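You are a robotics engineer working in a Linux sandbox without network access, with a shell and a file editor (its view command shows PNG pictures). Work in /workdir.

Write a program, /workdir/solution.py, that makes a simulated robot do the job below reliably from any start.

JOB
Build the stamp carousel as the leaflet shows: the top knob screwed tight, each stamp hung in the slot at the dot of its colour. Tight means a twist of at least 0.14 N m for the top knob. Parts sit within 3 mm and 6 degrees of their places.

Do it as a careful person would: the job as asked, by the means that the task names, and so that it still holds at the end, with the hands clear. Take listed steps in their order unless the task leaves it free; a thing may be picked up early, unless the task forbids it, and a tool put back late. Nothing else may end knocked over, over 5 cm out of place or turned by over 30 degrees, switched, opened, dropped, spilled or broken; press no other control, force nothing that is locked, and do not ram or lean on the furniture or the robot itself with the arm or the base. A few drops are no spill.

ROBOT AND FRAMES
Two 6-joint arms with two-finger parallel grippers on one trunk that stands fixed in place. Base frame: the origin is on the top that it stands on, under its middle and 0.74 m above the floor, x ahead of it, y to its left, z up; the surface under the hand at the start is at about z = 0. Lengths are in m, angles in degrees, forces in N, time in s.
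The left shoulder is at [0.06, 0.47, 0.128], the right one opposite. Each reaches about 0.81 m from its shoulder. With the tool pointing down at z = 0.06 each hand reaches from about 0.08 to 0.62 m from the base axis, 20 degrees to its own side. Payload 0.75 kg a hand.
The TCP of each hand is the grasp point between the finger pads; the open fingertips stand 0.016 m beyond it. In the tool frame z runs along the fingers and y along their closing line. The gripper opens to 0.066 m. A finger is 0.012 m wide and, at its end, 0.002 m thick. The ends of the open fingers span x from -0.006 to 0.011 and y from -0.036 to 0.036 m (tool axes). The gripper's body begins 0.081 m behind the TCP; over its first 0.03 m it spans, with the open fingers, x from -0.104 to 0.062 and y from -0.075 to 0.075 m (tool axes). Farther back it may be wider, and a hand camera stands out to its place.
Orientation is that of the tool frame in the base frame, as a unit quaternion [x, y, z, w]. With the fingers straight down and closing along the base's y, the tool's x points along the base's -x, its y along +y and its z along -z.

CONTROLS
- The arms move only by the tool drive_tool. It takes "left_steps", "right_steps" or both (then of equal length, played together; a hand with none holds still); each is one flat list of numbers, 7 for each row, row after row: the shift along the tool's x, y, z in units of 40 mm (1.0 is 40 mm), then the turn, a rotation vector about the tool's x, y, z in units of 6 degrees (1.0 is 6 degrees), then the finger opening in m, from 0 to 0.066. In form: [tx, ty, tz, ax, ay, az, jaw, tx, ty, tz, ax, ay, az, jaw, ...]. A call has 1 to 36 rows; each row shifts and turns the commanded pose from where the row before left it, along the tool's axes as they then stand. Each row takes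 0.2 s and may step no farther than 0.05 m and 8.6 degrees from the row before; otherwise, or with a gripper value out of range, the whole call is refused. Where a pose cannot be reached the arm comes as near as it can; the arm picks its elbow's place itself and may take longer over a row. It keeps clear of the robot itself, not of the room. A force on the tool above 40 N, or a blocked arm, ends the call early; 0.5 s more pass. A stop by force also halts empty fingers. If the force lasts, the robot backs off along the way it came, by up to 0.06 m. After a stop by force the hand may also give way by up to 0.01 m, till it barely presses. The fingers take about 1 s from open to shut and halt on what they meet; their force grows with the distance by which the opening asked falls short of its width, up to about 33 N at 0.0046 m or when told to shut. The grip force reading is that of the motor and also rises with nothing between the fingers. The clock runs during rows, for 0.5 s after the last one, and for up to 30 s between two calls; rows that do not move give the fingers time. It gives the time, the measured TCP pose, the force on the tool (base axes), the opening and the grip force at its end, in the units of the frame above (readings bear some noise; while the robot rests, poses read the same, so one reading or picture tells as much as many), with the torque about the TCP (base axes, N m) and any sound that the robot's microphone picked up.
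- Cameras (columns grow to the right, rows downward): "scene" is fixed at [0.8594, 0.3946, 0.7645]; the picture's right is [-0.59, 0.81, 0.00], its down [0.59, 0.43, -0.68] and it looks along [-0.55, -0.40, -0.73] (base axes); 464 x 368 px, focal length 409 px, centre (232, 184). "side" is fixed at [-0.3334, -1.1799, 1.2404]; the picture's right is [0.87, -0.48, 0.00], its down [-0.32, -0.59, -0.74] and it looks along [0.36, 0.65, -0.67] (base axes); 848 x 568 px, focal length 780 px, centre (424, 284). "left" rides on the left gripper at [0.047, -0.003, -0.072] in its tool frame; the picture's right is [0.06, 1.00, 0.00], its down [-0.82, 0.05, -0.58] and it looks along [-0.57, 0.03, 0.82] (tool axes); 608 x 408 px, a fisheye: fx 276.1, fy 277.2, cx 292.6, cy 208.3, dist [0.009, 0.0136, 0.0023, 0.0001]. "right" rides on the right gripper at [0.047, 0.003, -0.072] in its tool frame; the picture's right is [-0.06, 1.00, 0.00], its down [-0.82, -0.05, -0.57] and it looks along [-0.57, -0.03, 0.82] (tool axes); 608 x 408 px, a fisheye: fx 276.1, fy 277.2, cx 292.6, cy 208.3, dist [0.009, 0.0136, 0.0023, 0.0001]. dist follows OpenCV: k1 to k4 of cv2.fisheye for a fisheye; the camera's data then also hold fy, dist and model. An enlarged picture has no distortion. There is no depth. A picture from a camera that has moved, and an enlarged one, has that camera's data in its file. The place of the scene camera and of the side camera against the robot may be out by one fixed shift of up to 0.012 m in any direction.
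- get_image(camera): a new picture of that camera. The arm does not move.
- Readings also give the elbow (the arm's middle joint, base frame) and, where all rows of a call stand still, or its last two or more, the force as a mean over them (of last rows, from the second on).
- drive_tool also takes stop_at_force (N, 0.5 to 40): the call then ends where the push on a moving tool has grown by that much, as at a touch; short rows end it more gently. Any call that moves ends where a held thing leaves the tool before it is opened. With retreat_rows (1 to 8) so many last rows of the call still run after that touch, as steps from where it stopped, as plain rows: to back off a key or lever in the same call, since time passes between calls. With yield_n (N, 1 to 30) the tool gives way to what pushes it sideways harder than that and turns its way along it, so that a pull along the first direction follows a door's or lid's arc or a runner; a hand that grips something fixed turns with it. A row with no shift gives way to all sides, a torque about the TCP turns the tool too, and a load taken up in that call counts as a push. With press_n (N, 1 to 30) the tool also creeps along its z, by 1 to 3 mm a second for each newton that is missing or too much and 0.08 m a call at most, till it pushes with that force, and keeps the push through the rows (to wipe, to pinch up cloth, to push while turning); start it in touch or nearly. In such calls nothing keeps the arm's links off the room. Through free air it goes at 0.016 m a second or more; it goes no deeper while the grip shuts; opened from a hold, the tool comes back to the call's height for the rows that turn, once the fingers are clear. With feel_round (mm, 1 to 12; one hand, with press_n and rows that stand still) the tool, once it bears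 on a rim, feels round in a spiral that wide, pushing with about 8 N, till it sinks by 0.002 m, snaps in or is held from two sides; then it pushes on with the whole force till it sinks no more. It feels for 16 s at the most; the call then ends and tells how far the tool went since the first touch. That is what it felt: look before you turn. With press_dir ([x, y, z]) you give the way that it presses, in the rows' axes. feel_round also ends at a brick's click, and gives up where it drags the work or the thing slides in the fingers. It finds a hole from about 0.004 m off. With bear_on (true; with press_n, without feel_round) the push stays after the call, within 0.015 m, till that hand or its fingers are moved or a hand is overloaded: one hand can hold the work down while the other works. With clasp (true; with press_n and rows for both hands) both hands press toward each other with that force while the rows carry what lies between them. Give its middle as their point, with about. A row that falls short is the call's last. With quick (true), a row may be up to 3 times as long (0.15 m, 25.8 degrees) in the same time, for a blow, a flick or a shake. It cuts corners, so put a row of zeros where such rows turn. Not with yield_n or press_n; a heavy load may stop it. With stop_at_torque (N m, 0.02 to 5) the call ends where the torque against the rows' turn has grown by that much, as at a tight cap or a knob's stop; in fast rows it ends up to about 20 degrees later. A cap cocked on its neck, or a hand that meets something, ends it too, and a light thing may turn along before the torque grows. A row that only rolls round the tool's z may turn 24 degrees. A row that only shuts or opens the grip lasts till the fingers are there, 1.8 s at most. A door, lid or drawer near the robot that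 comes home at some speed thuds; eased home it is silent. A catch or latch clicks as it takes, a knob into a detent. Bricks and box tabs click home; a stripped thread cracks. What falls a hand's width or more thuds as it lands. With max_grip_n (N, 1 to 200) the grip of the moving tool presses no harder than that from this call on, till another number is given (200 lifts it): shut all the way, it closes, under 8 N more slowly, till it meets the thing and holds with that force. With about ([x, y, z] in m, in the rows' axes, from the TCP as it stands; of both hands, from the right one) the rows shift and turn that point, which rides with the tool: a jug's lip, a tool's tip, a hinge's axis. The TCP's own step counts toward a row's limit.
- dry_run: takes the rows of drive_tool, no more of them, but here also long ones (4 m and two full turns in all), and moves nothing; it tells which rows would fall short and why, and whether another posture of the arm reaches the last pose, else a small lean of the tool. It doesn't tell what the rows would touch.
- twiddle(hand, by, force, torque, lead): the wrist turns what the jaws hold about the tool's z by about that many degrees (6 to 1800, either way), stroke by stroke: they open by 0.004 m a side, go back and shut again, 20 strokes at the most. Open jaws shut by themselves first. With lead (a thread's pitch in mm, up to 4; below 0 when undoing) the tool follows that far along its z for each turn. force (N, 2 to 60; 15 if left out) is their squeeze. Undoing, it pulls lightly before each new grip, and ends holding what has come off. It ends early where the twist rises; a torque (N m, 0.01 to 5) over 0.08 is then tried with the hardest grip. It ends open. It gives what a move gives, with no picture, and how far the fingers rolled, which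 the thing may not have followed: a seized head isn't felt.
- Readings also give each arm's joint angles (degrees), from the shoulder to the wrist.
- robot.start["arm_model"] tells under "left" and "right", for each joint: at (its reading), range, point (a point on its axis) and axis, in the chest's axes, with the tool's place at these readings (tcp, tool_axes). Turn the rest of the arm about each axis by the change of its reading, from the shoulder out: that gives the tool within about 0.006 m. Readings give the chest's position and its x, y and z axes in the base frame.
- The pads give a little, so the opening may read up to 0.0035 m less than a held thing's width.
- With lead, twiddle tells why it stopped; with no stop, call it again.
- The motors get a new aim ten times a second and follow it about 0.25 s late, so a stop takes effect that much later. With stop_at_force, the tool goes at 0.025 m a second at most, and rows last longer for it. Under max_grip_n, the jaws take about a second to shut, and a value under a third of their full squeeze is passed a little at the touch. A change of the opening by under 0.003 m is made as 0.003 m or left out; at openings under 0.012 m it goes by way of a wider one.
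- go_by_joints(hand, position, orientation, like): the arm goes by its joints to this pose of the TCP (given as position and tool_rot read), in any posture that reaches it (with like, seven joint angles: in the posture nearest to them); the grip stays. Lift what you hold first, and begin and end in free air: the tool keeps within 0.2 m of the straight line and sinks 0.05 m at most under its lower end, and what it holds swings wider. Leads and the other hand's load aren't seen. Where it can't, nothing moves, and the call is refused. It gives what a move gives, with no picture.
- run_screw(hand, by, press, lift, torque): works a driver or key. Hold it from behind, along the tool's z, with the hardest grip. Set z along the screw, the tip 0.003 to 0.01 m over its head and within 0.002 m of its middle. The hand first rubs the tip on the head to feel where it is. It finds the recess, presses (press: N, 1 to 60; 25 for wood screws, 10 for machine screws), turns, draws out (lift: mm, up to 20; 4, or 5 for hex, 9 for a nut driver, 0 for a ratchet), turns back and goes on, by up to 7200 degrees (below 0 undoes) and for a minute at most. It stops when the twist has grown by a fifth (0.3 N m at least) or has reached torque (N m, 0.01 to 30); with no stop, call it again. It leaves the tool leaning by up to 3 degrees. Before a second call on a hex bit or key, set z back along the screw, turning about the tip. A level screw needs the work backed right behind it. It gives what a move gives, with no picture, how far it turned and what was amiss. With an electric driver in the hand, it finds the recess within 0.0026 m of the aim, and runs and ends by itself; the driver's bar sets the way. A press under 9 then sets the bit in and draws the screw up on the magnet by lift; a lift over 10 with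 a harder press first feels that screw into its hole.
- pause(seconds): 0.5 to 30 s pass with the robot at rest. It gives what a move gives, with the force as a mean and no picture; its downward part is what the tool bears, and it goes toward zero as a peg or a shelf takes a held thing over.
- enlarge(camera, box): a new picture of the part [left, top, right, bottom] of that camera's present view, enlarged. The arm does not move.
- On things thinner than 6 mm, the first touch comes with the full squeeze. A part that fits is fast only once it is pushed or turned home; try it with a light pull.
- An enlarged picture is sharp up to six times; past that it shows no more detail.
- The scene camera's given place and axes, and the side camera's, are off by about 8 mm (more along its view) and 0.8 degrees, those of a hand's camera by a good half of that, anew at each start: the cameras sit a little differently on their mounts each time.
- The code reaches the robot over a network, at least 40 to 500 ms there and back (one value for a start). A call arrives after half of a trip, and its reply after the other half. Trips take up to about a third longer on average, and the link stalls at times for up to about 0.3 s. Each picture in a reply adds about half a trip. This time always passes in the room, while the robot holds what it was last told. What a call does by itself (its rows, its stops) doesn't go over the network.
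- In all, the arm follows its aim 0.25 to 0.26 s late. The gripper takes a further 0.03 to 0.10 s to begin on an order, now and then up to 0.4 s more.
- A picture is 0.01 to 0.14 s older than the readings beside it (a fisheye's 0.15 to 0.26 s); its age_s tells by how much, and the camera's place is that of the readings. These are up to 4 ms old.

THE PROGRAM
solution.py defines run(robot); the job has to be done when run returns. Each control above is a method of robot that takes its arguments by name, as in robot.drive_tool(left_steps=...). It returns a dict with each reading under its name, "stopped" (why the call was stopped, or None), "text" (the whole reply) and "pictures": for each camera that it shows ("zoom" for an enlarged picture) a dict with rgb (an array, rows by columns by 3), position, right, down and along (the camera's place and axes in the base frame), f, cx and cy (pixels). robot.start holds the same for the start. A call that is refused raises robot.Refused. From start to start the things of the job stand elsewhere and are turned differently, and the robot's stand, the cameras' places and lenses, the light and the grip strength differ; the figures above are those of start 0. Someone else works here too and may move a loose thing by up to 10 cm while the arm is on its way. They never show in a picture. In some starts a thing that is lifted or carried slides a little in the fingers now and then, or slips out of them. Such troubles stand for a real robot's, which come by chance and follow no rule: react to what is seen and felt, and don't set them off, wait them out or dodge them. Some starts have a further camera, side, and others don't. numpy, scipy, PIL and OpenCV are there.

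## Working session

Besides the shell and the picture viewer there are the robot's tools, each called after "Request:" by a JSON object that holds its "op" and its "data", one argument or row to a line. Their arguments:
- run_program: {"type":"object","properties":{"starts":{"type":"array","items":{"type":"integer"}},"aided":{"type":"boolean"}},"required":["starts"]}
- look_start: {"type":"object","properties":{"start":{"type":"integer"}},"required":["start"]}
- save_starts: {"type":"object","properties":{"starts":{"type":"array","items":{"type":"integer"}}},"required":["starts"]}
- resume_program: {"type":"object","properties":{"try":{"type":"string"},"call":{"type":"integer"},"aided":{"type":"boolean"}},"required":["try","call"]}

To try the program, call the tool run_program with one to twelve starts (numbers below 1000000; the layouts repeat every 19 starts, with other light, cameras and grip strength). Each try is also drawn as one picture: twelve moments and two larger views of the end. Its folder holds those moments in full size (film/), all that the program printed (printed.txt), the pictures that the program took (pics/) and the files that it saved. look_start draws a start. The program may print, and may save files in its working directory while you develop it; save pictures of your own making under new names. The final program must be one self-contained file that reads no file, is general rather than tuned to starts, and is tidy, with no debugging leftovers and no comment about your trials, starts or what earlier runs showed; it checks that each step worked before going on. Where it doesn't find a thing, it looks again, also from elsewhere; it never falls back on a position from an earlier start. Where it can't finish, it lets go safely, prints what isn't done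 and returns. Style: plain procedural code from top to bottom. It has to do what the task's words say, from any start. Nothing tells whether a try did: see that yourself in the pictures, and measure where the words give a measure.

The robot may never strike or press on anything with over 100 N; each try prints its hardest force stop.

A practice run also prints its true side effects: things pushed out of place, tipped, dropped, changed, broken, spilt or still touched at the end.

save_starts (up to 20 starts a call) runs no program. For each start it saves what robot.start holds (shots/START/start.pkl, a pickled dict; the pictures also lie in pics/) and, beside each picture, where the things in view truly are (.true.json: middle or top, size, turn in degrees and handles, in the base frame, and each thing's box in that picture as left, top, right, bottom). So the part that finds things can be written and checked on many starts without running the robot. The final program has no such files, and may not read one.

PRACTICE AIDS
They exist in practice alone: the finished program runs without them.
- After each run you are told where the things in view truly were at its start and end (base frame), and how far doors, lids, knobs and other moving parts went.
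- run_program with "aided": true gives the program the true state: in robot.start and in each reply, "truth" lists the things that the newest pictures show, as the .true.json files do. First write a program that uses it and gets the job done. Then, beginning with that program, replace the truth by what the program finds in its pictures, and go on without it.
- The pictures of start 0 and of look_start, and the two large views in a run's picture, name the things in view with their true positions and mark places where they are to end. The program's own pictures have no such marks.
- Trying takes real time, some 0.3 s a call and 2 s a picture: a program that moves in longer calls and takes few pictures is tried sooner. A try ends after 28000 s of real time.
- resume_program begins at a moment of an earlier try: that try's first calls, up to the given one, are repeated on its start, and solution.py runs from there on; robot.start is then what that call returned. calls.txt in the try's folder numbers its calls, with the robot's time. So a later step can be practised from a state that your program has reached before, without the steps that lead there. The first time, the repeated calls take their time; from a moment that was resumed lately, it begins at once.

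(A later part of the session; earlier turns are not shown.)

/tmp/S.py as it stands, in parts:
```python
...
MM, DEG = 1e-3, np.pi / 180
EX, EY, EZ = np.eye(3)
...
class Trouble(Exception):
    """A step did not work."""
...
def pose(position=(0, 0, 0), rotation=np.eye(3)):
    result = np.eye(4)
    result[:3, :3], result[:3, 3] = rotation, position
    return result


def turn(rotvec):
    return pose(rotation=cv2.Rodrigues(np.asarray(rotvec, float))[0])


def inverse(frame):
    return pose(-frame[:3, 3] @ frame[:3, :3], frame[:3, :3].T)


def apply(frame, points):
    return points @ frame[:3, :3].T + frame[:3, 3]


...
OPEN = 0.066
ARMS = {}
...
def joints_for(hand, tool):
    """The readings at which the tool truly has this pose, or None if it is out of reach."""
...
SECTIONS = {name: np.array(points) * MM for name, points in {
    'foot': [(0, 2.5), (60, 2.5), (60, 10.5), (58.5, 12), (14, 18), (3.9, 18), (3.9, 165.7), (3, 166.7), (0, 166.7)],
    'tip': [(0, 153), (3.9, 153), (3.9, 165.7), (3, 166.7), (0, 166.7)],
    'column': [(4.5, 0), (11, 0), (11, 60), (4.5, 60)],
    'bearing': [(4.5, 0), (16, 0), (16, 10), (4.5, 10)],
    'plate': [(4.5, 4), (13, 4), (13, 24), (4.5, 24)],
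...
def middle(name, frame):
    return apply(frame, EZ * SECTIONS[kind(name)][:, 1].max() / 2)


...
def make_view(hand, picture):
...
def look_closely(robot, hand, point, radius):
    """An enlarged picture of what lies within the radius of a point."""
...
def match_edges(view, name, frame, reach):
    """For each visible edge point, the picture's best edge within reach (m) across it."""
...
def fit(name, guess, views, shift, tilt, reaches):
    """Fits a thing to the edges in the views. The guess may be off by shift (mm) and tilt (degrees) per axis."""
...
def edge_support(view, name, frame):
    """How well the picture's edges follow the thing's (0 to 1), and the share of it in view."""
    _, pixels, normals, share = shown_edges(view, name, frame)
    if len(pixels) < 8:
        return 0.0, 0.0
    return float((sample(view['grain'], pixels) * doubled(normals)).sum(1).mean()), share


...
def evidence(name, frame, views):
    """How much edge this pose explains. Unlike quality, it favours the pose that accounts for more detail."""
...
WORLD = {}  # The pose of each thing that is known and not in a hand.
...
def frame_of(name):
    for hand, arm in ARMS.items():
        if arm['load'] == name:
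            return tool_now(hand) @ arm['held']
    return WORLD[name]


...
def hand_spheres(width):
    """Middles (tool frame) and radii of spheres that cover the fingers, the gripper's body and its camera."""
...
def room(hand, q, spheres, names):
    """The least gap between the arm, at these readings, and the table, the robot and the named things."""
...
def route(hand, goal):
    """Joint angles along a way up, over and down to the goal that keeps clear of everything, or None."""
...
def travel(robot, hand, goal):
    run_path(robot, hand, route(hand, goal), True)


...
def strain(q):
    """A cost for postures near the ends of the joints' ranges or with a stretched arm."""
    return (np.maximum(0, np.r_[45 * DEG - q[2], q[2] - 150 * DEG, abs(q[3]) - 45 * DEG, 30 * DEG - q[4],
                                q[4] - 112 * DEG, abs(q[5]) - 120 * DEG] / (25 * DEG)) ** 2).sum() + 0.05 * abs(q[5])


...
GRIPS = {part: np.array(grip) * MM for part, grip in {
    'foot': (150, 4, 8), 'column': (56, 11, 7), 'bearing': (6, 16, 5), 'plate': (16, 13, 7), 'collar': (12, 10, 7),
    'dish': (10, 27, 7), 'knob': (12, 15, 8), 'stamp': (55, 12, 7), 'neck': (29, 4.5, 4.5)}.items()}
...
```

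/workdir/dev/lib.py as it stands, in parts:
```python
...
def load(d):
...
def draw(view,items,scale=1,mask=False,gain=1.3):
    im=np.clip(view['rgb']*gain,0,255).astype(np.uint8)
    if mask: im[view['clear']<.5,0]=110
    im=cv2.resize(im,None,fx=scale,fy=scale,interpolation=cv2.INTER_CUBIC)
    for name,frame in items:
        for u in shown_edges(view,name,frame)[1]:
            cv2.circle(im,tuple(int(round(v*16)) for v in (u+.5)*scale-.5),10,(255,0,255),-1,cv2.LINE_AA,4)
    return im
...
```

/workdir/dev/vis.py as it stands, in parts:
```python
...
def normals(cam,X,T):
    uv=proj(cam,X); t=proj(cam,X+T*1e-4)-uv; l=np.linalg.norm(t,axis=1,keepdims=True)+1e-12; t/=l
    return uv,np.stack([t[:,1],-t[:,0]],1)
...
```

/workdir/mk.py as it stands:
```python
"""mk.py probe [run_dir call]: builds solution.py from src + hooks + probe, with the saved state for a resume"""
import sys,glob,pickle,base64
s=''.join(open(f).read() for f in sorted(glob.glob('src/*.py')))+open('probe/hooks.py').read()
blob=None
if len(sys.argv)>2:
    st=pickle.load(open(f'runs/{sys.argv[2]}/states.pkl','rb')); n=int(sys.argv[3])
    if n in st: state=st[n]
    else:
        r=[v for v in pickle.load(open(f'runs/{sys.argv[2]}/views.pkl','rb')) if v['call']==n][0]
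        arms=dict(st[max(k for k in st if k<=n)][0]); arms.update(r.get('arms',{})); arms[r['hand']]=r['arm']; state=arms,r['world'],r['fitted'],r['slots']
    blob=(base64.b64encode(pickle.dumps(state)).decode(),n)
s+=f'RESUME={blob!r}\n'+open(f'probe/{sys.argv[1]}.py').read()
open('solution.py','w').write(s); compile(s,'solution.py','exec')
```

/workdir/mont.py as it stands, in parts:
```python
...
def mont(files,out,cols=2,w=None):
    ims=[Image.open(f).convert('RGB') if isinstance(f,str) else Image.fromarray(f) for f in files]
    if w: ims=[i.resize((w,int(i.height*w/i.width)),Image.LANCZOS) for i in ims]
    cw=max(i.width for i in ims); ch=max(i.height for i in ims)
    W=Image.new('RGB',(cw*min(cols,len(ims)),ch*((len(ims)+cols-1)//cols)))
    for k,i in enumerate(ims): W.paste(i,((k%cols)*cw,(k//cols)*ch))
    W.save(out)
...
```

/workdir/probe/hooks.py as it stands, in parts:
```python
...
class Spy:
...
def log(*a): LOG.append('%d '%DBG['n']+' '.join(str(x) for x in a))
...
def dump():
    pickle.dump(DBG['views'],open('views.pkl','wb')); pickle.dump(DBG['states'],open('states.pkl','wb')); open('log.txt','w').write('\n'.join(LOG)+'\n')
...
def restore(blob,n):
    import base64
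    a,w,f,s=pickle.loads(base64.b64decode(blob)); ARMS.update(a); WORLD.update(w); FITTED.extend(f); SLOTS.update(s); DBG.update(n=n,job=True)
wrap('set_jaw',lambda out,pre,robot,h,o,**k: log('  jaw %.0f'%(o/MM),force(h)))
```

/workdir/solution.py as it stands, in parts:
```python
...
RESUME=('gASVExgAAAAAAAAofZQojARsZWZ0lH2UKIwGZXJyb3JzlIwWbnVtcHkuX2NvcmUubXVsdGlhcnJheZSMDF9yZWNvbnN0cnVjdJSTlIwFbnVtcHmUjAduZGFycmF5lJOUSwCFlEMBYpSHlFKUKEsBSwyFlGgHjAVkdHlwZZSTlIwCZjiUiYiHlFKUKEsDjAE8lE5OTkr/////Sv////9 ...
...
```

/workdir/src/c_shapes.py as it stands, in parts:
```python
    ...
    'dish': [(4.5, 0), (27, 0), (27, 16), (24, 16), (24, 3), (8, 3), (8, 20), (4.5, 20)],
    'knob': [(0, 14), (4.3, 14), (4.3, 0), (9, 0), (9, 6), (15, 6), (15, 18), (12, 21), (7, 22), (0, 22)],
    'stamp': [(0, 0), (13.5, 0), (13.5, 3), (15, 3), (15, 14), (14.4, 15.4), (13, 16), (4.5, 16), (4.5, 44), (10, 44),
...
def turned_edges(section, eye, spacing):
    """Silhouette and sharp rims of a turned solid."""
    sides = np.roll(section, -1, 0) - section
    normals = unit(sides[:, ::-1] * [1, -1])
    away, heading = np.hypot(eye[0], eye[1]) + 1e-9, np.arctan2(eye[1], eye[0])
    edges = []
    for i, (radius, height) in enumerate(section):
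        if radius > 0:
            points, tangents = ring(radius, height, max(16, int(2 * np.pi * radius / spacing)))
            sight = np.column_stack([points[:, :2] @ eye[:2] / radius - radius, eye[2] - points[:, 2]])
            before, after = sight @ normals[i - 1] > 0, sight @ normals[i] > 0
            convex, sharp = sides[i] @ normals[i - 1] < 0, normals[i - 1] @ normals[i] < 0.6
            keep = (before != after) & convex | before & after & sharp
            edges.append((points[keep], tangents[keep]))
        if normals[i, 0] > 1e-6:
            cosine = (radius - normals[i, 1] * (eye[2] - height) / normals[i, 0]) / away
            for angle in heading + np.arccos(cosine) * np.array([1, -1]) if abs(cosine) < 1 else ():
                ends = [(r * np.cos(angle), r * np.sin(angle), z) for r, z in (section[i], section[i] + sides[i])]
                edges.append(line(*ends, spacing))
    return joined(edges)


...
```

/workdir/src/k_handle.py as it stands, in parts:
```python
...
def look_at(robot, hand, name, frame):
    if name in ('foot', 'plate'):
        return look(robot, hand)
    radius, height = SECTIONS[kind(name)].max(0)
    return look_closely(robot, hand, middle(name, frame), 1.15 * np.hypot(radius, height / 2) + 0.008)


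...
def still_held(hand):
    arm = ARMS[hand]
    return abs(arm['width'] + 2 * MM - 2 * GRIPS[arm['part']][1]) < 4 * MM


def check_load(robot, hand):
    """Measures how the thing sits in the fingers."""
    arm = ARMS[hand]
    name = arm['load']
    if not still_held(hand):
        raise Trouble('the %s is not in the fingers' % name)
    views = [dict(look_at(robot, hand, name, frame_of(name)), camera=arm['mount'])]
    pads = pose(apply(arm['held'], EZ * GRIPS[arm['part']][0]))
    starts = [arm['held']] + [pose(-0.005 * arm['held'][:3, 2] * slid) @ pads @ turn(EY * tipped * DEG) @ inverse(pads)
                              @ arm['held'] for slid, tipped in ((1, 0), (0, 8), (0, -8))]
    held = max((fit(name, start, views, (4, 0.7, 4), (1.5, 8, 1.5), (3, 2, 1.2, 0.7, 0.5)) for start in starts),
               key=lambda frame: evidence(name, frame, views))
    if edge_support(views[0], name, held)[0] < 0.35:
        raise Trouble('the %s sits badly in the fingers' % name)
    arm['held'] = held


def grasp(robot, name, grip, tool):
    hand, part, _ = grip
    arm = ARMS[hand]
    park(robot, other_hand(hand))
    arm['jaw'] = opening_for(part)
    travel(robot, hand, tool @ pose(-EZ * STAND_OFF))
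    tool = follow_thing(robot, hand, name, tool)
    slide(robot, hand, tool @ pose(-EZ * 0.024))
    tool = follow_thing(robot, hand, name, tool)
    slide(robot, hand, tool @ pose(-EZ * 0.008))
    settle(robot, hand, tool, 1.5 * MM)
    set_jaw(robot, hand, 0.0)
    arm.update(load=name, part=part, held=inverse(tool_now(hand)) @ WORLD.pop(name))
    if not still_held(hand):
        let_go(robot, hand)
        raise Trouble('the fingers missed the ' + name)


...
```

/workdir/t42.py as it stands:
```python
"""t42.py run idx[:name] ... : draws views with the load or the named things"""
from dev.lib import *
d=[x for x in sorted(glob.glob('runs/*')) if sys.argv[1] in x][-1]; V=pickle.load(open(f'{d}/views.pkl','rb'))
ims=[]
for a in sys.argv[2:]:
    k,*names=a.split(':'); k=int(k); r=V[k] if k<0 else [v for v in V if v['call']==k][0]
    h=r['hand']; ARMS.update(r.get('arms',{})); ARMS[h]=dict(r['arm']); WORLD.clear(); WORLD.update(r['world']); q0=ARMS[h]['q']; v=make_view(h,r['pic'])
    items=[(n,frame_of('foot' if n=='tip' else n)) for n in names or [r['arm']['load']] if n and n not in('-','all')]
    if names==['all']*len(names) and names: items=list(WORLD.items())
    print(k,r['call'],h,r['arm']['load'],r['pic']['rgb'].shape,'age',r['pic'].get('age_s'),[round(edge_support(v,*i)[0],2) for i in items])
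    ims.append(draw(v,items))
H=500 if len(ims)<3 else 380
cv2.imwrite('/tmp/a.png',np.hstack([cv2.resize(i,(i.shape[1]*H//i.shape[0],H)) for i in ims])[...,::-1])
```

View /tmp/a.png

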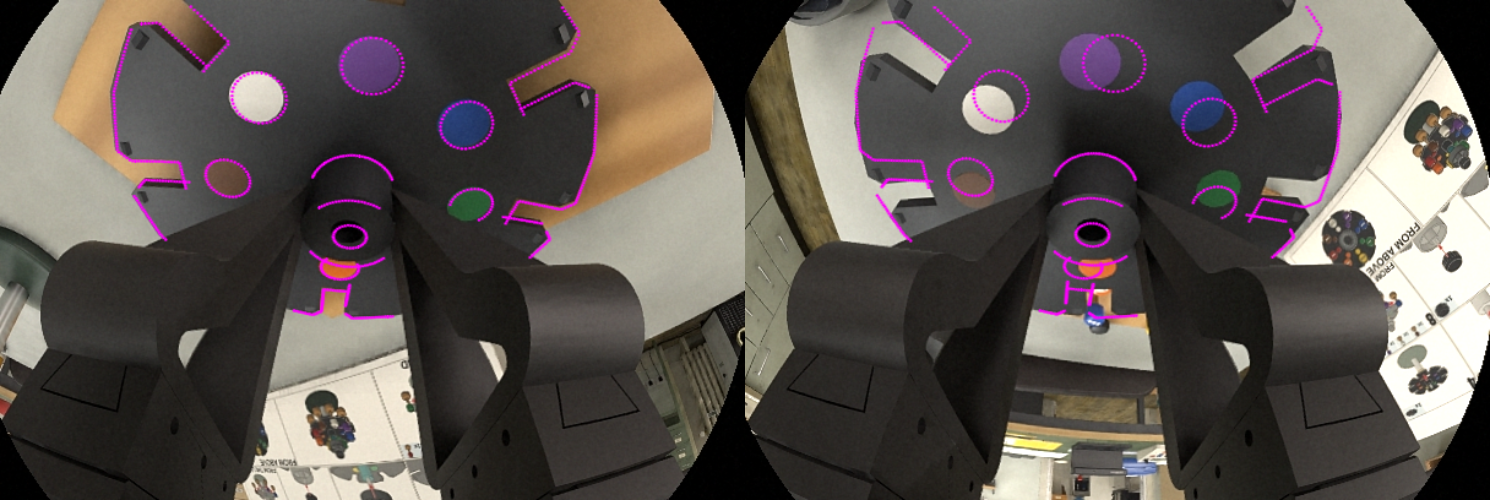

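```bash
cd /workdir && cat > /tmp/e.py <<'E'
from dev.ed import *
cut('k_handle.py',"def check_load(","def grasp(",'''def slips(hand):
    """Poses in the tool's frame to which the load may have slid or turned between the pads."""
    arm = ARMS[hand]
    pads = pose(apply(arm['held'], EZ * GRIPS[arm['part']][0]))
    spins = (0, -8, 8, -16, 16, 23) if arm['load'] == 'plate' else (0,)
    tips = (0,) if arm['load'] == 'plate' else (0, -9, 9, -20, 20)
    return [pose(shift) @ pads @ turn(EY * tip * DEG) @ inverse(pads) @ arm['held'] @ turn(EZ * spin * DEG)
            for shift in np.array([(0, 0, 0), (0, 0, 5), (5, 0, 0), (-5, 0, 0)]) * MM for tip in tips for spin in spins]


def check_load(robot, hand):
    """Measures how the thing sits in the fingers."""
    arm = ARMS[hand]
    name = arm['load']
    if not still_held(hand):
        raise Trouble('the %s is not in the fingers' % name)
    views = [dict(look_at(robot, hand, name, frame_of(name)), camera=arm['mount'])]
    for starts in ([arm['held']], slips(hand)):
        held = max((fit(name, start, views, (4, 0.7, 4), (2, 8, 4), (3, 2, 1.2, 0.7, 0.5)) for start in starts),
                   key=lambda frame: evidence(name, frame, views))
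        support = edge_support(views[0], name, held)[0]
        if support > arm.get('support', 1) - 0.08:
            break
    if support < 0.35:
        raise Trouble('the %s sits badly in the fingers' % name)
    arm.update(held=held, support=support)


''')
sub('k_handle.py',"arm.update(load=name, part=part, held=","arm.update(load=name, part=part, support=1.0, held=")
sub('k_handle.py',"arm.get('support', 1)","arm['support']")
E
PYTHONPATH=. python /tmp/e.py && sed -i "s/ARMS.update(a); WORLD/ARMS.update(a); [b.setdefault('support',1) for b in a.values()]; WORLD/" probe/hooks.py && python mk.py p2 014_start34 108
```

```text
(no output)
```

Request:
{"op": "resume_program", "data": {
  "try": "014_start34",
  "call": 108,
  "aided": true
}}

```text
start 34: the program ran to its end; ended at 494 s after 105 calls; force stops 0; side effects: sc knob is still touched; picture: runs/024_start34/film.png
truly, at the start (base frame, m): carousel foot middle [0.365, 0.01, 0.083], turned -90.0 degrees; chrome column middle [0.41, 0.385, 0.038], turned 35.0 degrees; brass bearing middle [0.334, 0.351, 0.013], turned -93.0 degrees; slotted plate middle [0.333, 0.238, 0.02], turned -93.0 degrees; teal collar middle [0.274, 0.355, 0.018], turned -93.0 degrees; clip dish middle [0.441, -0.352, 0.018], turned -9.0 degrees; round stamp middle [0.4, -0.2, 0.04], turned -90.0 degrees; round stamp middle [0.283, -0.249, 0.04], turned -146.0 degrees; round stamp middle [0.375, -0.316, 0.04], turned 34.0 degrees; round stamp middle [0.32, -0.142, 0.04], turned -90.0 degrees; round stamp middle [0.295, -0.314, 0.04], turned -17.0 degrees; round stamp middle [0.4, -0.258, 0.04], turned -90.0 degrees; round stamp middle [0.32, -0.2, 0.04], turned -90.0 degrees; round stamp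 middle [0.4, -0.142, 0.04], turned -90.0 degrees; top knob middle [0.33, -0.411, 0.019], turned 134.0 degrees; stamp board middle [0.355, -0.27, 0.004], turned -90.0 degrees
truly, at the end (base frame, m): carousel foot middle [0.22, -0.046, 0.083], turned -89.0 degrees; brass bearing middle [0.22, -0.045, 0.085], turned -112.0 degrees; slotted plate middle [0.22, -0.045, 0.102], turned -113.0 degrees; teal collar middle [0.22, -0.045, 0.124], turned -152.0 degrees; clip dish middle [0.22, -0.046, 0.144], turned 34.0 degrees; round stamp middle [0.4, -0.2, 0.04], turned -90.0 degrees; round stamp middle [0.283, -0.249, 0.04], turned -146.0 degrees; round stamp middle [0.375, -0.316, 0.04], turned 34.0 degrees; round stamp middle [0.32, -0.142, 0.04], turned -90.0 degrees; round stamp middle [0.295, -0.314, 0.04], turned -17.0 degrees; round stamp middle [0.4, -0.258, 0.04], turned -90.0 degrees; round stamp middle [0.32, -0.2, 0.04], turned -90.0 degrees; round stamp middle [0.4, -0.142, 0.04], turned -90.0 degrees; top knob middle [0.227, -0.014, 0.199], turned 111.0 degrees; stamp board middle [0.355, -0.27, 0.004], turned -90.0 degrees; carousel parts board middle [0.329, 0.271, 0.004], turned -93.0 degrees
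Trouble('the rod cannot be seen')
```

```bash
cd /workdir && tail -n +10 $(ls -d runs/* | tail -1)/log.txt | cut -c1-150
```

```text
117   slide l [329 237 61] short [0.3 0.2 1.4][-0.2 -0.2 0.4] [1 -0 -8] w24.0 g32
118   load plate [0.8 0.3 -0.1][-0.0 -0.0 -0.0] sup 0.81
120   rod [215.7 -44.6 167.5] moved [0.8 1.0 0.8] sup 0.75
122   load plate [0.1 -0.1 0.2][-0.6 -0.0 -2.4] sup 0.83
123   slide l [216 -47 202] short [-0.6 -0.1 2.6][-0.1 -0.1 -0.1] [6 -16 2] w24.0 g33
124   slide l [216 -47 197] short [-0.5 -0.3 1.2][-0.1 -0.1 -0.1] [5 -16 3] w24.0 g32
125   slide l [216 -47 187] short [0.6 -0.6 -0.7][0.0 -0.0 -0.0] [4 -14 3] w24.0 g33
126   load plate [0.0 0.0 -0.0][0.0 0.0 -0.0] sup 0.82
127   slide l [216 -47 171] short [0.8 -0.5 -9.7][1.0 0.4 0.1] [-0 -2 13] w24.0 g33
129   load plate [1.9 0.1 -0.8][-2.7 0.7 -8.6] sup 0.74
130   slide l [216 -50 115] short [-0.1 0.9 -8.0][0.5 0.2 -0.0] [-1 3 9] w23.1 g33
131 STOPPED drive_tool stopped in row 3 (left hand): it sank and bears again, or is held from two sides; the commanded pose is now the measured one
132   load plate [1.0 -0.1 -1.0][-0.0 0.8 -0.8] sup 0.72
133   jaw 42 [0 0 1] w42.3 g0
134   slide l [212 -34 175] short [1.6 0.7 -12.2][1.5 0.5 0.2] [0 -2 -5] w42.3 g0
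135   carousel [-0.7 -1.2 2.0] tilt [0.1 0.1] yaw -0.0 sup 0.75
135 ===== collar t=322
135  carry collar ('left', 'collar') lean -15 from [268 354 19] [0.00 -0.00 1.00] rest None
137   refine collar q 0.90 [0.2 0.3 0.2] [-0.0 -0.0 -0.0]
138   slide l [263 357 54] short [-0.4 4.2 -1.2][0.9 0.3 0.0] [-0 1 2] w36.3 g0
139   refine collar q 0.86 [0.0 0.3 -0.1] [0.0 -0.0 -0.0]
140   slide l [267 355 38] short [-0.5 2.4 -0.4][0.9 -0.0 0.2] [-1 0 4] w36.3 g0
141   slide l [269 354 30] short [-0.4 2.5 -0.8][0.4 0.0 0.2] [2 -0 4] w36.3 g0
142   slide l [269 354 30] short [-0.8 1.2 -1.5][0.1 0.2 0.3] [5 -5 -4] w36.3 g0
143   jaw 0 [4 -3 0] w17.4 g33
144   slide l [269 354 56] short [-0.4 -0.9 -1.8][-0.1 -0.1 -0.5] [2 -1 -6] w17.4 g33
145   load collar [1.2 -0.3 -0.0][-0.1 0.4 0.1] sup 0.92
149   rod [215.2 -45.8 166.7] moved [0.3 0.1 -0.0] sup 0.89
151   load collar [0.0 -0.0 -0.0][0.0 0.0 -0.0] sup 0.96
152   slide l [216 -48 198] short [-1.3 -1.1 2.1][-0.1 0.3 -0.2] [2 -5 4] w17.1 g34
153   slide l [216 -48 193] short [-0.9 -0.1 -0.5][0.1 0.4 -0.1] [0 -3 3] w17.1 g33
154   slide l [216 -48 193] short [1.0 -0.7 -0.3][-0.1 -0.1 -0.0] [-3 10 -4] w17.1 g34
155   slide l [216 -48 193] short [0.6 0.4 -2.6][0.3 0.0 0.0] [-3 10 -3] w17.1 g33
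156   slide l [216 -48 193] short [-0.4 0.4 -1.0][0.2 0.3 0.1] [0 -1 4] w17.1 g33
157   slide l [216 -48 183] short [0.4 0.7 -8.1][0.9 0.2 0.1] [1 -3 14] w17.1 g33
158   load collar [-0.4 -0.0 0.6][0.2 -2.2 -0.1] sup 0.95
159   slide l [216 -49 197] short [-0.3 -2.0 -1.4][0.1 0.2 0.0] [-3 12 -5] w17.1 g33
160   slide l [216 -49 193] short [0.2 -0.6 -0.1][-0.3 -0.0 -0.0] [-1 4 1] w17.1 g33
161   slide l [216 -49 183] short [0.5 0.4 -0.8][-0.2 -0.2 -0.1] [3 -10 4] w17.1 g33
162   load collar [-0.0 -0.0 0.1][0.0 0.0 -0.0] sup 0.96
163   slide l [216 -49 168] short [-0.3 0.1 -8.2][0.8 0.1 -0.1] [2 -7 10] w17.1 g33
164 STOPPED drive_tool stopped in row 3 (left hand): it sank and bears again, or is held from two sides; the commanded pose is now the measured one
165   load collar [0.4 -0.0 -0.1][0.0 1.6 -0.0] sup 0.69
166   slide l [216 -49 137] short [0.4 -0.5 -4.1][0.0 0.0 0.2] [-1 1 6] w17.1 g33
168   load collar [0.5 -0.0 -1.1][0.1 0.7 -0.1] sup 0.64
169   jaw 36 [0 -4 -1] w36.3 g0
170   slide l [214 -25 188] short [2.4 -5.5 8.5][-1.8 -0.7 0.2] [-0 -2 -4] w36.3 g0
171   carousel [-0.5 0.4 2.4] tilt [0.0 0.0] yaw -0.3 sup 0.86
171 ===== dish t=408
171  carry dish ('right', 'dish') lean 0 from [438 -352 17] [-0.02 0.00 1.00] rest None
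174   refine dish q 0.77 [-1.0 1.0 0.5] [0.1 0.6 -0.0]
175   slide r [440 -350 51] short [-1.7 -0.7 1.2][-0.1 0.4 0.1] [2 0 3] w66.0 g0
176   refine dish q 0.76 [-0.4 -0.0 0.3] [0.1 0.0 0.0]
177   slide r [440 -350 35] short [-0.9 -1.7 1.3][-0.1 -0.4 0.2] [0 -0 4] w66.0 g0
178   slide r [440 -350 27] short [-1.1 -1.3 0.1][-0.0 -0.1 -0.2] [1 0 4] w66.0 g0
179   slide r [440 -350 27] short [-1.1 -1.2 0.5][-0.0 -0.1 -0.3] [9 3 -2] w66.0 g0
180   slide r [440 -350 27] short [0.4 0.2 1.6][0.2 -0.0 0.1] [11 2 -2] w66.0 g0
181   slide r [440 -350 27] short [1.4 -0.4 1.1][-0.0 -0.2 0.1] [2 1 -6] w66.0 g0
182   jaw 0 [4 1 1] w50.4 g33
183   slide r [439 -349 52] short [1.0 0.7 0.6][0.1 0.0 -0.1] [1 0 -6] w50.4 g33
184   load dish [-0.3 1.4 -0.3][0.1 0.3 -0.0] sup 0.75
188   rod [213.8 -46.4 166.9] moved [-0.9 -1.0 0.2] sup 0.87
190   load dish [-0.2 0.1 0.0][-0.0 0.1 0.0] sup 0.70
191   slide r [215 -45 193] short [-0.5 -1.0 0.5][-0.1 0.0 0.1] [5 13 4] w49.5 g30
192   slide r [215 -45 188] short [-0.1 -0.2 0.4][-0.0 -0.0 0.0] [6 12 3] w49.5 g30
193   slide r [215 -45 178] short [0.3 0.1 -1.3][-0.1 0.0 -0.0] [5 12 2] w49.5 g30
194   load dish [-0.0 -0.0 0.0][0.0 -0.0 -0.0] sup 0.73
195   slide r [215 -45 163] short [-0.1 -1.0 -3.2][-0.3 0.1 -0.2] [0 1 4] w49.5 g30
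196   slide r [215 -45 151] short [-0.3 -0.3 -3.2][-0.3 0.1 -0.2] [-0 0 3] w49.5 g30
197   jaw 66 [0 -1 2] w65.4 g0
198   slide r [216 -45 214] short [0.1 0.2 -1.6][0.1 0.0 0.1] [-3 -11 -5] w65.4 g0
199   carousel [-0.2 0.4 2.5] tilt [-0.0 -0.0] yaw -0.1 sup 0.93
199 ===== knob t=464
199  carry knob ('right', 'knob') lean 0 from [326 -412 19] [-0.00 0.00 1.00] rest None
201   refine knob q 0.65 [-0.2 1.1 -1.2] [0.2 -0.2 0.0]
202   slide r [326 -411 50] short [1.0 -0.7 0.0][0.2 0.0 -0.4] [1 0 3] w45.6 g0
203   refine knob q 0.67 [0.1 0.2 0.0] [-0.1 0.1 0.0]
204   slide r [326 -411 34] short [1.7 -1.0 1.0][-0.1 0.2 -0.1] [2 0 5] w45.6 g0
205   slide r [326 -411 26] short [1.3 -1.1 -0.2][-0.1 0.2 -0.1] [0 1 3] w45.6 g0
206   slide r [326 -411 26] short [1.0 0.3 0.5][0.1 -0.5 -0.0] [-7 -1 -0] w45.6 g0
207   jaw 0 [-6 -1 -1] w27.0 g33
208   slide r [325 -412 51] short [0.6 -0.4 -0.4][-0.0 -0.2 -0.1] [1 0 -6] w27.0 g33
209   load knob [-4.1 -0.3 -1.9][-0.7 -23.8 -0.8] sup 0.93
213 Trouble('the rod cannot be seen')
```

```bash
cd /workdir && python t42.py 024_ 203:knob 209:- 211:tip:knob 213:tip:knob
```

```text
203 203 right None (608, 608, 3) age 0.172 [0.64]
209 209 right knob (608, 608, 3) age 0.183 []
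211 211 right knob (608, 608, 3) age 0.184 [0.0, 0.0]
213 213 right knob (608, 608, 3) age 0.161 [0.0, 0.53]
```

View /tmp/a.png

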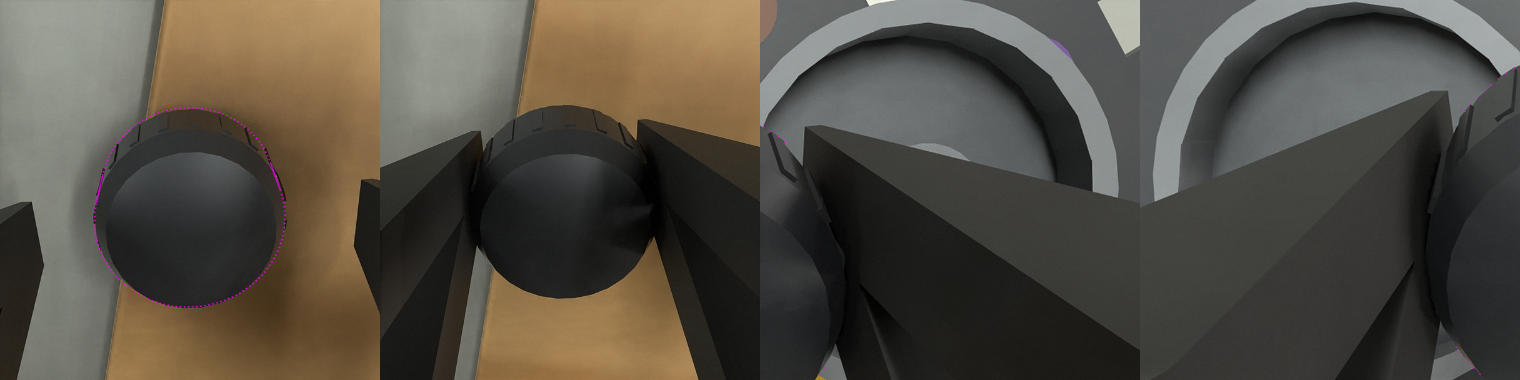

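```bash
cd /workdir && cat > probe/p3.py <<'E'
def run(robot):
    robot=Spy(robot)
    try:
        restore(*RESUME); hand='right'
        for name,leans,back in (('knob',(-45,-25,30),0.03),('dish',(-50,-25),0.06),('plate',(-50,),0.09)):
            for lean in leans:
                f=WORLD[name]; m=middle(name,f); best=None
                for spin in range(0,360,15):
                    tool=pose(m)@turn(EZ*spin*DEG)@inverse(pose((0.004,0,0.016+back))@turn(-EY*(np.pi+lean*DEG)))
                    q=joints_for(hand,tool)
                    if q is not None and room(hand,q,hand_spheres(OPEN),WORLD)>0.005 and (best is None or strain(q)<best[0]): best=strain(q),tool
                if best and route(hand,best[1]):
                    ARMS[hand]['jaw']=OPEN; travel(robot,hand,best[1]); look_closely(robot,hand,m,{'knob':0.025,'dish':0.04,'plate':0.06}[name]); log(name,lean)
    except Exception as e:
        log(repr(e) if isinstance(e,Trouble) else traceback.format_exc()[-500:]); print(repr(e))
    finally: dump()
E
python mk.py p3 024_start34 199
```

```text
(no output)
```

Request:
{"op": "resume_program", "data": {
  "try": "024_start34",
  "call": 199,
  "aided": true
}}

```text
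start 34: the program ran to its end; ended at 519 s after 12 calls; force stops 1, the hardest at 40 N; side effects: none; picture: runs/025_start34/film.png
truly, at the start (base frame, m): carousel foot middle [0.365, 0.01, 0.083], turned -90.0 degrees; chrome column middle [0.41, 0.385, 0.038], turned 35.0 degrees; brass bearing middle [0.334, 0.351, 0.013], turned -93.0 degrees; slotted plate middle [0.333, 0.238, 0.02], turned -93.0 degrees; teal collar middle [0.274, 0.355, 0.018], turned -93.0 degrees; clip dish middle [0.441, -0.352, 0.018], turned -9.0 degrees; round stamp middle [0.4, -0.2, 0.04], turned -90.0 degrees; round stamp middle [0.283, -0.249, 0.04], turned -146.0 degrees; round stamp middle [0.375, -0.316, 0.04], turned 34.0 degrees; round stamp middle [0.32, -0.142, 0.04], turned -90.0 degrees; round stamp middle [0.295, -0.314, 0.04], turned -17.0 degrees; round stamp middle [0.4, -0.258, 0.04], turned -90.0 degrees; round stamp middle [0.32, -0.2, 0.04], turned -90.0 degrees; round stamp middle [0.4, -0.142, 0.04], turned -90.0 degrees; top knob middle [0.33, -0.411, 0.019], turned 134.0 degrees; stamp board middle [0.355, -0.27, 0.004], turned -90.0 degrees
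truly, at the end (base frame, m): carousel foot middle [0.218, -0.048, 0.083], turned -89.0 degrees; chrome column middle [0.218, -0.047, 0.05], turned 2.0 degrees; brass bearing middle [0.218, -0.048, 0.085], turned -85.0 degrees; slotted plate middle [0.218, -0.048, 0.102], turned -78.0 degrees; teal collar middle [0.217, 0.385, 0.009], turned -85.0 degrees; clip dish middle [0.22, -0.044, 0.171], turned 23.0 degrees; round stamp middle [0.4, -0.2, 0.04], turned -90.0 degrees; round stamp middle [0.283, -0.249, 0.04], turned -146.0 degrees; round stamp middle [0.375, -0.316, 0.04], turned 34.0 degrees; round stamp middle [0.32, -0.142, 0.04], turned -90.0 degrees; round stamp middle [0.295, -0.314, 0.04], turned -17.0 degrees; round stamp middle [0.4, -0.258, 0.04], turned -90.0 degrees; round stamp middle [0.32, -0.2, 0.04], turned -90.0 degrees; round stamp middle [0.4, -0.142, 0.04], turned -90.0 degrees; top knob middle [0.33, -0.411, 0.019], turned 134.0 degrees; stamp board middle [0.355, -0.27, 0.004], turned -90.0 degrees
```

```bash
cd /workdir && cat $(ls -d runs/* | tail -1)/log.txt | cut -c1-150
```

```text
201 knob -45
203 knob -25
205 knob 30
207 dish -50
209 dish -25
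211 plate -50
```

```bash
cd /workdir && python t42.py 025_ 201:knob 203:knob 205:knob 211:plate
```

```text
201 201 right None (608, 608, 3) age 0.179 [0.14]
203 203 right None (608, 608, 3) age 0.159 [0.21]
205 205 right None (608, 608, 3) age 0.156 [0.14]
211 211 right None (608, 608, 3) age 0.157 [0.06]
```

View /tmp/a.png

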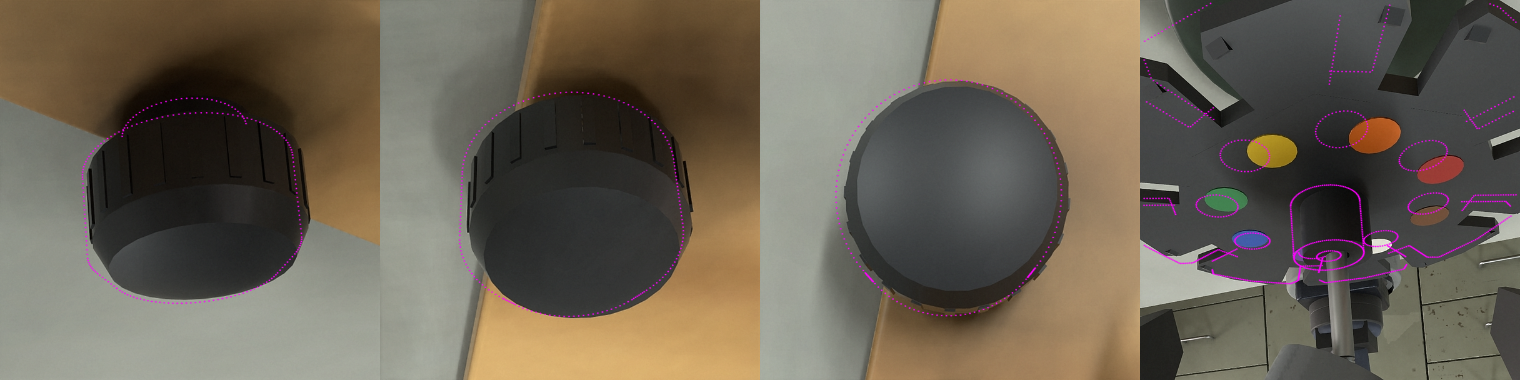

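```bash
cd /workdir && cat > t43.py <<'E'
from dev.lib import *
from scipy.optimize import minimize
def getv(d,calls):
    V=pickle.load(open(glob.glob(f'runs/{d}*')[0]+'/views.pkl','rb')); out=[]
    for r in V:
        if r['call'] in calls:
            ARMS[r['hand']]=dict(r['arm']); WORLD.update(r['world']); out.append(make_view(r['hand'],r['pic']))
    return out
views=getv('025',(201,203,205))+getv('024',(201,203))
home=pose((*WORLD['knob'][:2,3],.008))
def sec(p): rb,z1,z2,rt,z3,r0=p; return np.array([(0,14),(4.3,14),(4.3,0),(r0,0),(r0,z1),(rb,z1),(rb,z2),(rt,z3),(0,z3)])*MM
fr=[home]*5
def cost(p,refit=True):
    SECTIONS['knob']=sec(p); t=0
    for k,v in enumerate(views):
        f=fit('knob',fr[k],[v],(3,3,.5),.01,(1,.5)); m=match_edges(v,'knob',f,.5*MM)
        t+=np.mean(1-m['weight']**.3*np.exp(-(m['gap']/(.25*MM))**2))
    return t
p=np.array([15,6,18,12.5,22,9.]); SECTIONS['knob']=sec(p)
fr=[fit('knob',home,[v],(3,3,.5),.01,(3,2,1,.5)) for v in views]
r=minimize(cost,p,method='Nelder-Mead',options=dict(maxfev=250,initial_simplex=np.vstack([p,p+.5*np.eye(6)]))); print(r.x,r.fun,cost(p))
SECTIONS['knob']=sec(r.x); fr=[fit('knob',f,[v],(3,3,.5),.01,(1,.5)) for f,v in zip(fr,views)]
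for f,v in zip(fr,views): print(f[:3,3]/MM,edge_support(v,'knob',f))
mont([draw(v,[('knob',f)],gain=2.2) for f,v in zip(fr,views)][:3],'/tmp/a.png',3,500)
E
time python t43.py
```

```text
[14.95  6.09 17.69 12.75 22.31  9.19] 1.077198178690489 2.1595596507146806
[ 324.34 -408.6     6.95] (0.5560910377196978, np.float64(1.0))
[ 324.24 -411.17    7.54] (0.5836785629317005, np.float64(1.0))
[ 326.22 -410.78    7.92] (0.7334588325975969, np.float64(1.0))
[ 325.29 -411.11    8.33] (0.7157484556149178, np.float64(1.0))
[ 325.06 -411.03    7.73] (0.7398249032878285, np.float64(1.0))
real	0m6.430s
user	0m6.508s
sys	0m0.120s
```

View /tmp/a.png

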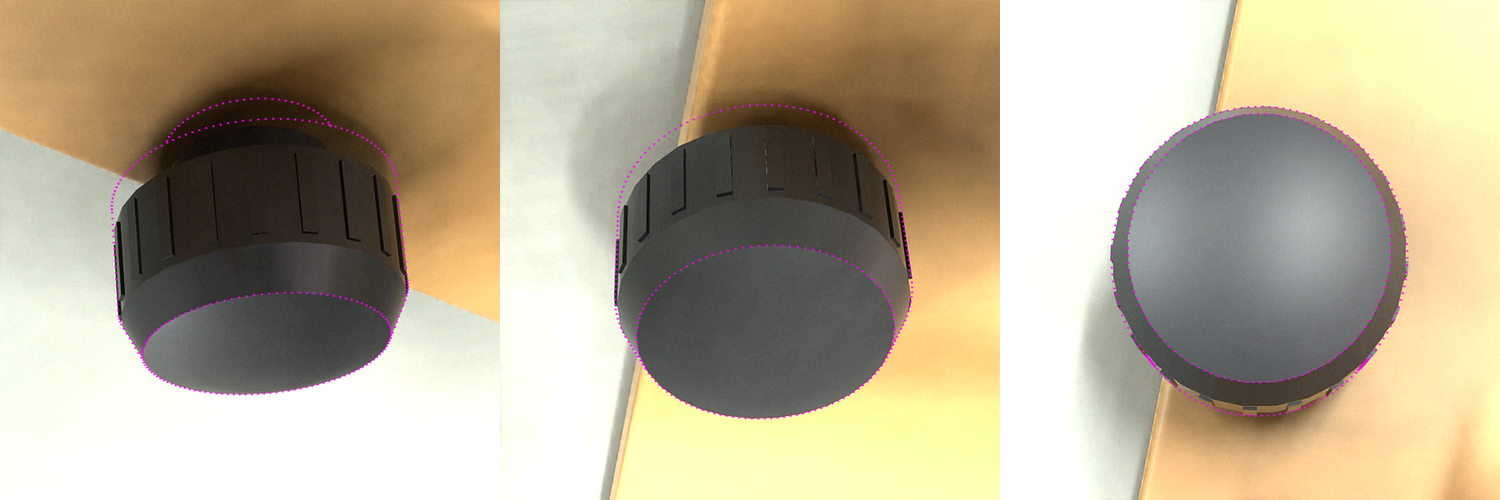

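```bash
cd /workdir && cat > t44.py <<'E'
exec(open('t43.py').read().split('def sec(')[0])
def sec(p): rb,z1,z2,rt,z3,r0,z0=p[:7]; return np.array([(0,14),(4.3,14),(4.3,z0),(r0,z0),(r0,z1),(rb,z1),(rb,z2),(rt,z3),(0,z3)])*MM
def cost(p,w):
    SECTIONS['knob']=sec(p); t=0; f0=pose((p[7]*MM,p[8]*MM,.008))
    for k,v in enumerate(views):
        m=match_edges(v,'knob',f0,w*MM)
        t+=np.mean(1-m['weight']**.15*np.exp(-(m['gap']/(w*.7*MM))**2))
    return t
p=np.array([14.7,7,15.5,12.7,20,9.,0,326,-411])
for w in (1.5,1,.6,.4):
    r=minimize(cost,p,args=(w,),method='Nelder-Mead',options=dict(maxfev=400,initial_simplex=np.vstack([p,p+w*.7*np.eye(9)]))); p=r.x; print(p,r.fun)
SECTIONS['knob']=sec(p); fr=[pose((p[7]*MM,p[8]*MM,.008))]*5
for f,v in zip(fr,views): print(f[:3,3]/MM,edge_support(v,'knob',f))
mont([draw(v,[('knob',f)],gain=2.6) for f,v in zip(fr,views)][:3],'/tmp/a.png',3,500)
E
time python t44.py
```

```text
[  15.11    6.22   15.94   12.91   20.26    9.14    0.01  325.99 -410.74] 0.48237521679511863
[  15.11    6.28   15.92   12.95   20.18    9.27    0.22  326.01 -410.77] 0.4841249409562714
[  15.12    6.32   16.05   13.     20.24    9.3     0.21  325.99 -410.78] 0.7431935226839174
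[  15.12    6.52   16.14   13.     20.32    9.32    0.15  325.92 -410.83] 0.9885733710667313
[ 325.92 -410.83    8.  ] (0.366682247079416, np.float64(1.0))
[ 325.92 -410.83    8.  ] (0.691448836573635, np.float64(1.0))
[ 325.92 -410.83    8.  ] (0.7522974996688637, np.float64(1.0))
[ 325.92 -410.83    8.  ] (0.711274308017081, np.float64(1.0))
[ 325.92 -410.83    8.  ] (0.7867889253092176, np.float64(1.0))
real	0m12.169s
user	0m12.279s
sys	0m0.092s
```

View /tmp/a.png

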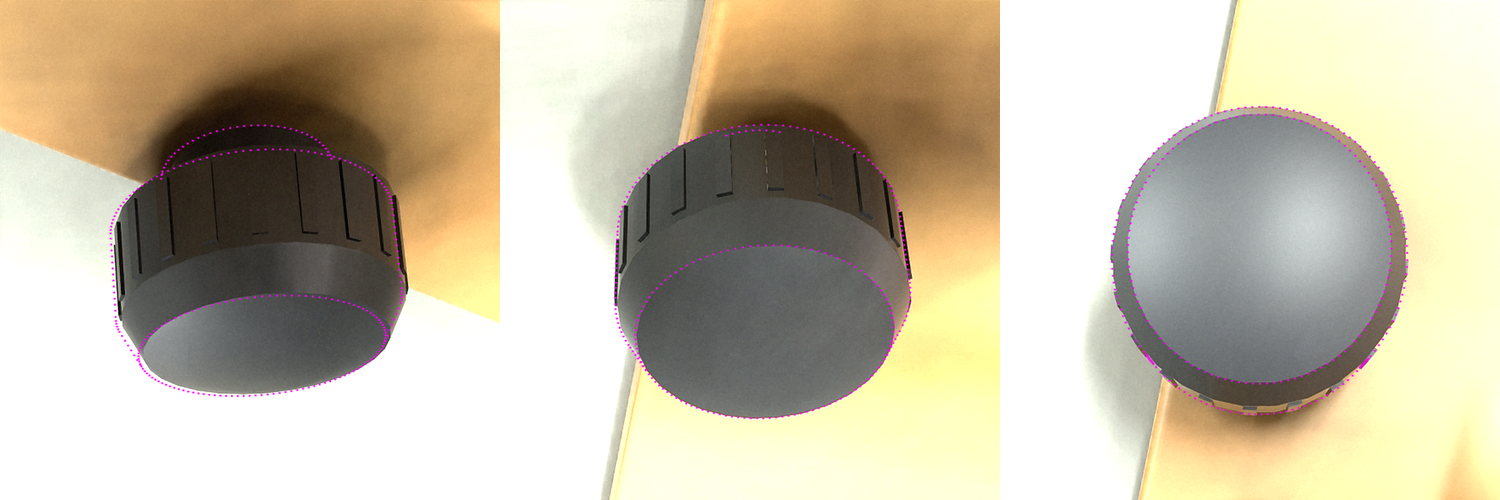

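```bash
cd /workdir && cat > /tmp/e.py <<'E'
from dev.ed import *
sub('c_shapes.py',"(15, 18), (12, 21), (7, 22), (0, 22)]","(15, 16), (13, 20), (7, 21.4), (0, 22)]")
sub('c_shapes.py',"normals[i - 1] @ normals[i] < 0.6","normals[i - 1] @ normals[i] < 0.68")
E
PYTHONPATH=. python /tmp/e.py; cat > t45.py <<'E'
exec(open('t43.py').read().split('views=getv')[0])
v=getv('025',(211,))[0]
fits=[fit('plate',WORLD['plate']@turn(EZ*a*DEG),[v],(5,5,2),(.7,.7,10),(5,3,2,1.2,.7,.5)) for a in range(-20,25,5)]
f=max(fits,key=lambda f:edge_support(v,'plate',f)[0]); print(f[:3,3]/MM,edge_support(v,'plate',f))
ims=[draw(v,[('plate',f)],gain=2.2)]
for c in (175,183):
  for v in getv('024',(c+1,)):
    g=WORLD['dish'] if c<180 else frame_of('dish')
    f=fit('dish',g,[v],3,2,(2,1.2,.7,.5)); print(f[:3,3]/MM,edge_support(v,'dish',f)); ims.append(draw(v,[('dish',f)],gain=2.2))
mont(ims,'/tmp/a.png',3,608)
E
python t45.py
```

```text
[212.37 -48.99  91.4 ] (0.5705939231042584, np.float64(0.8222379603399433))
[ 436.47 -351.23    8.21] (0.7548994573236202, np.float64(1.0))
[ 435.14 -350.63   32.59] (0.7513259616455575, np.float64(0.831672203765227))
```

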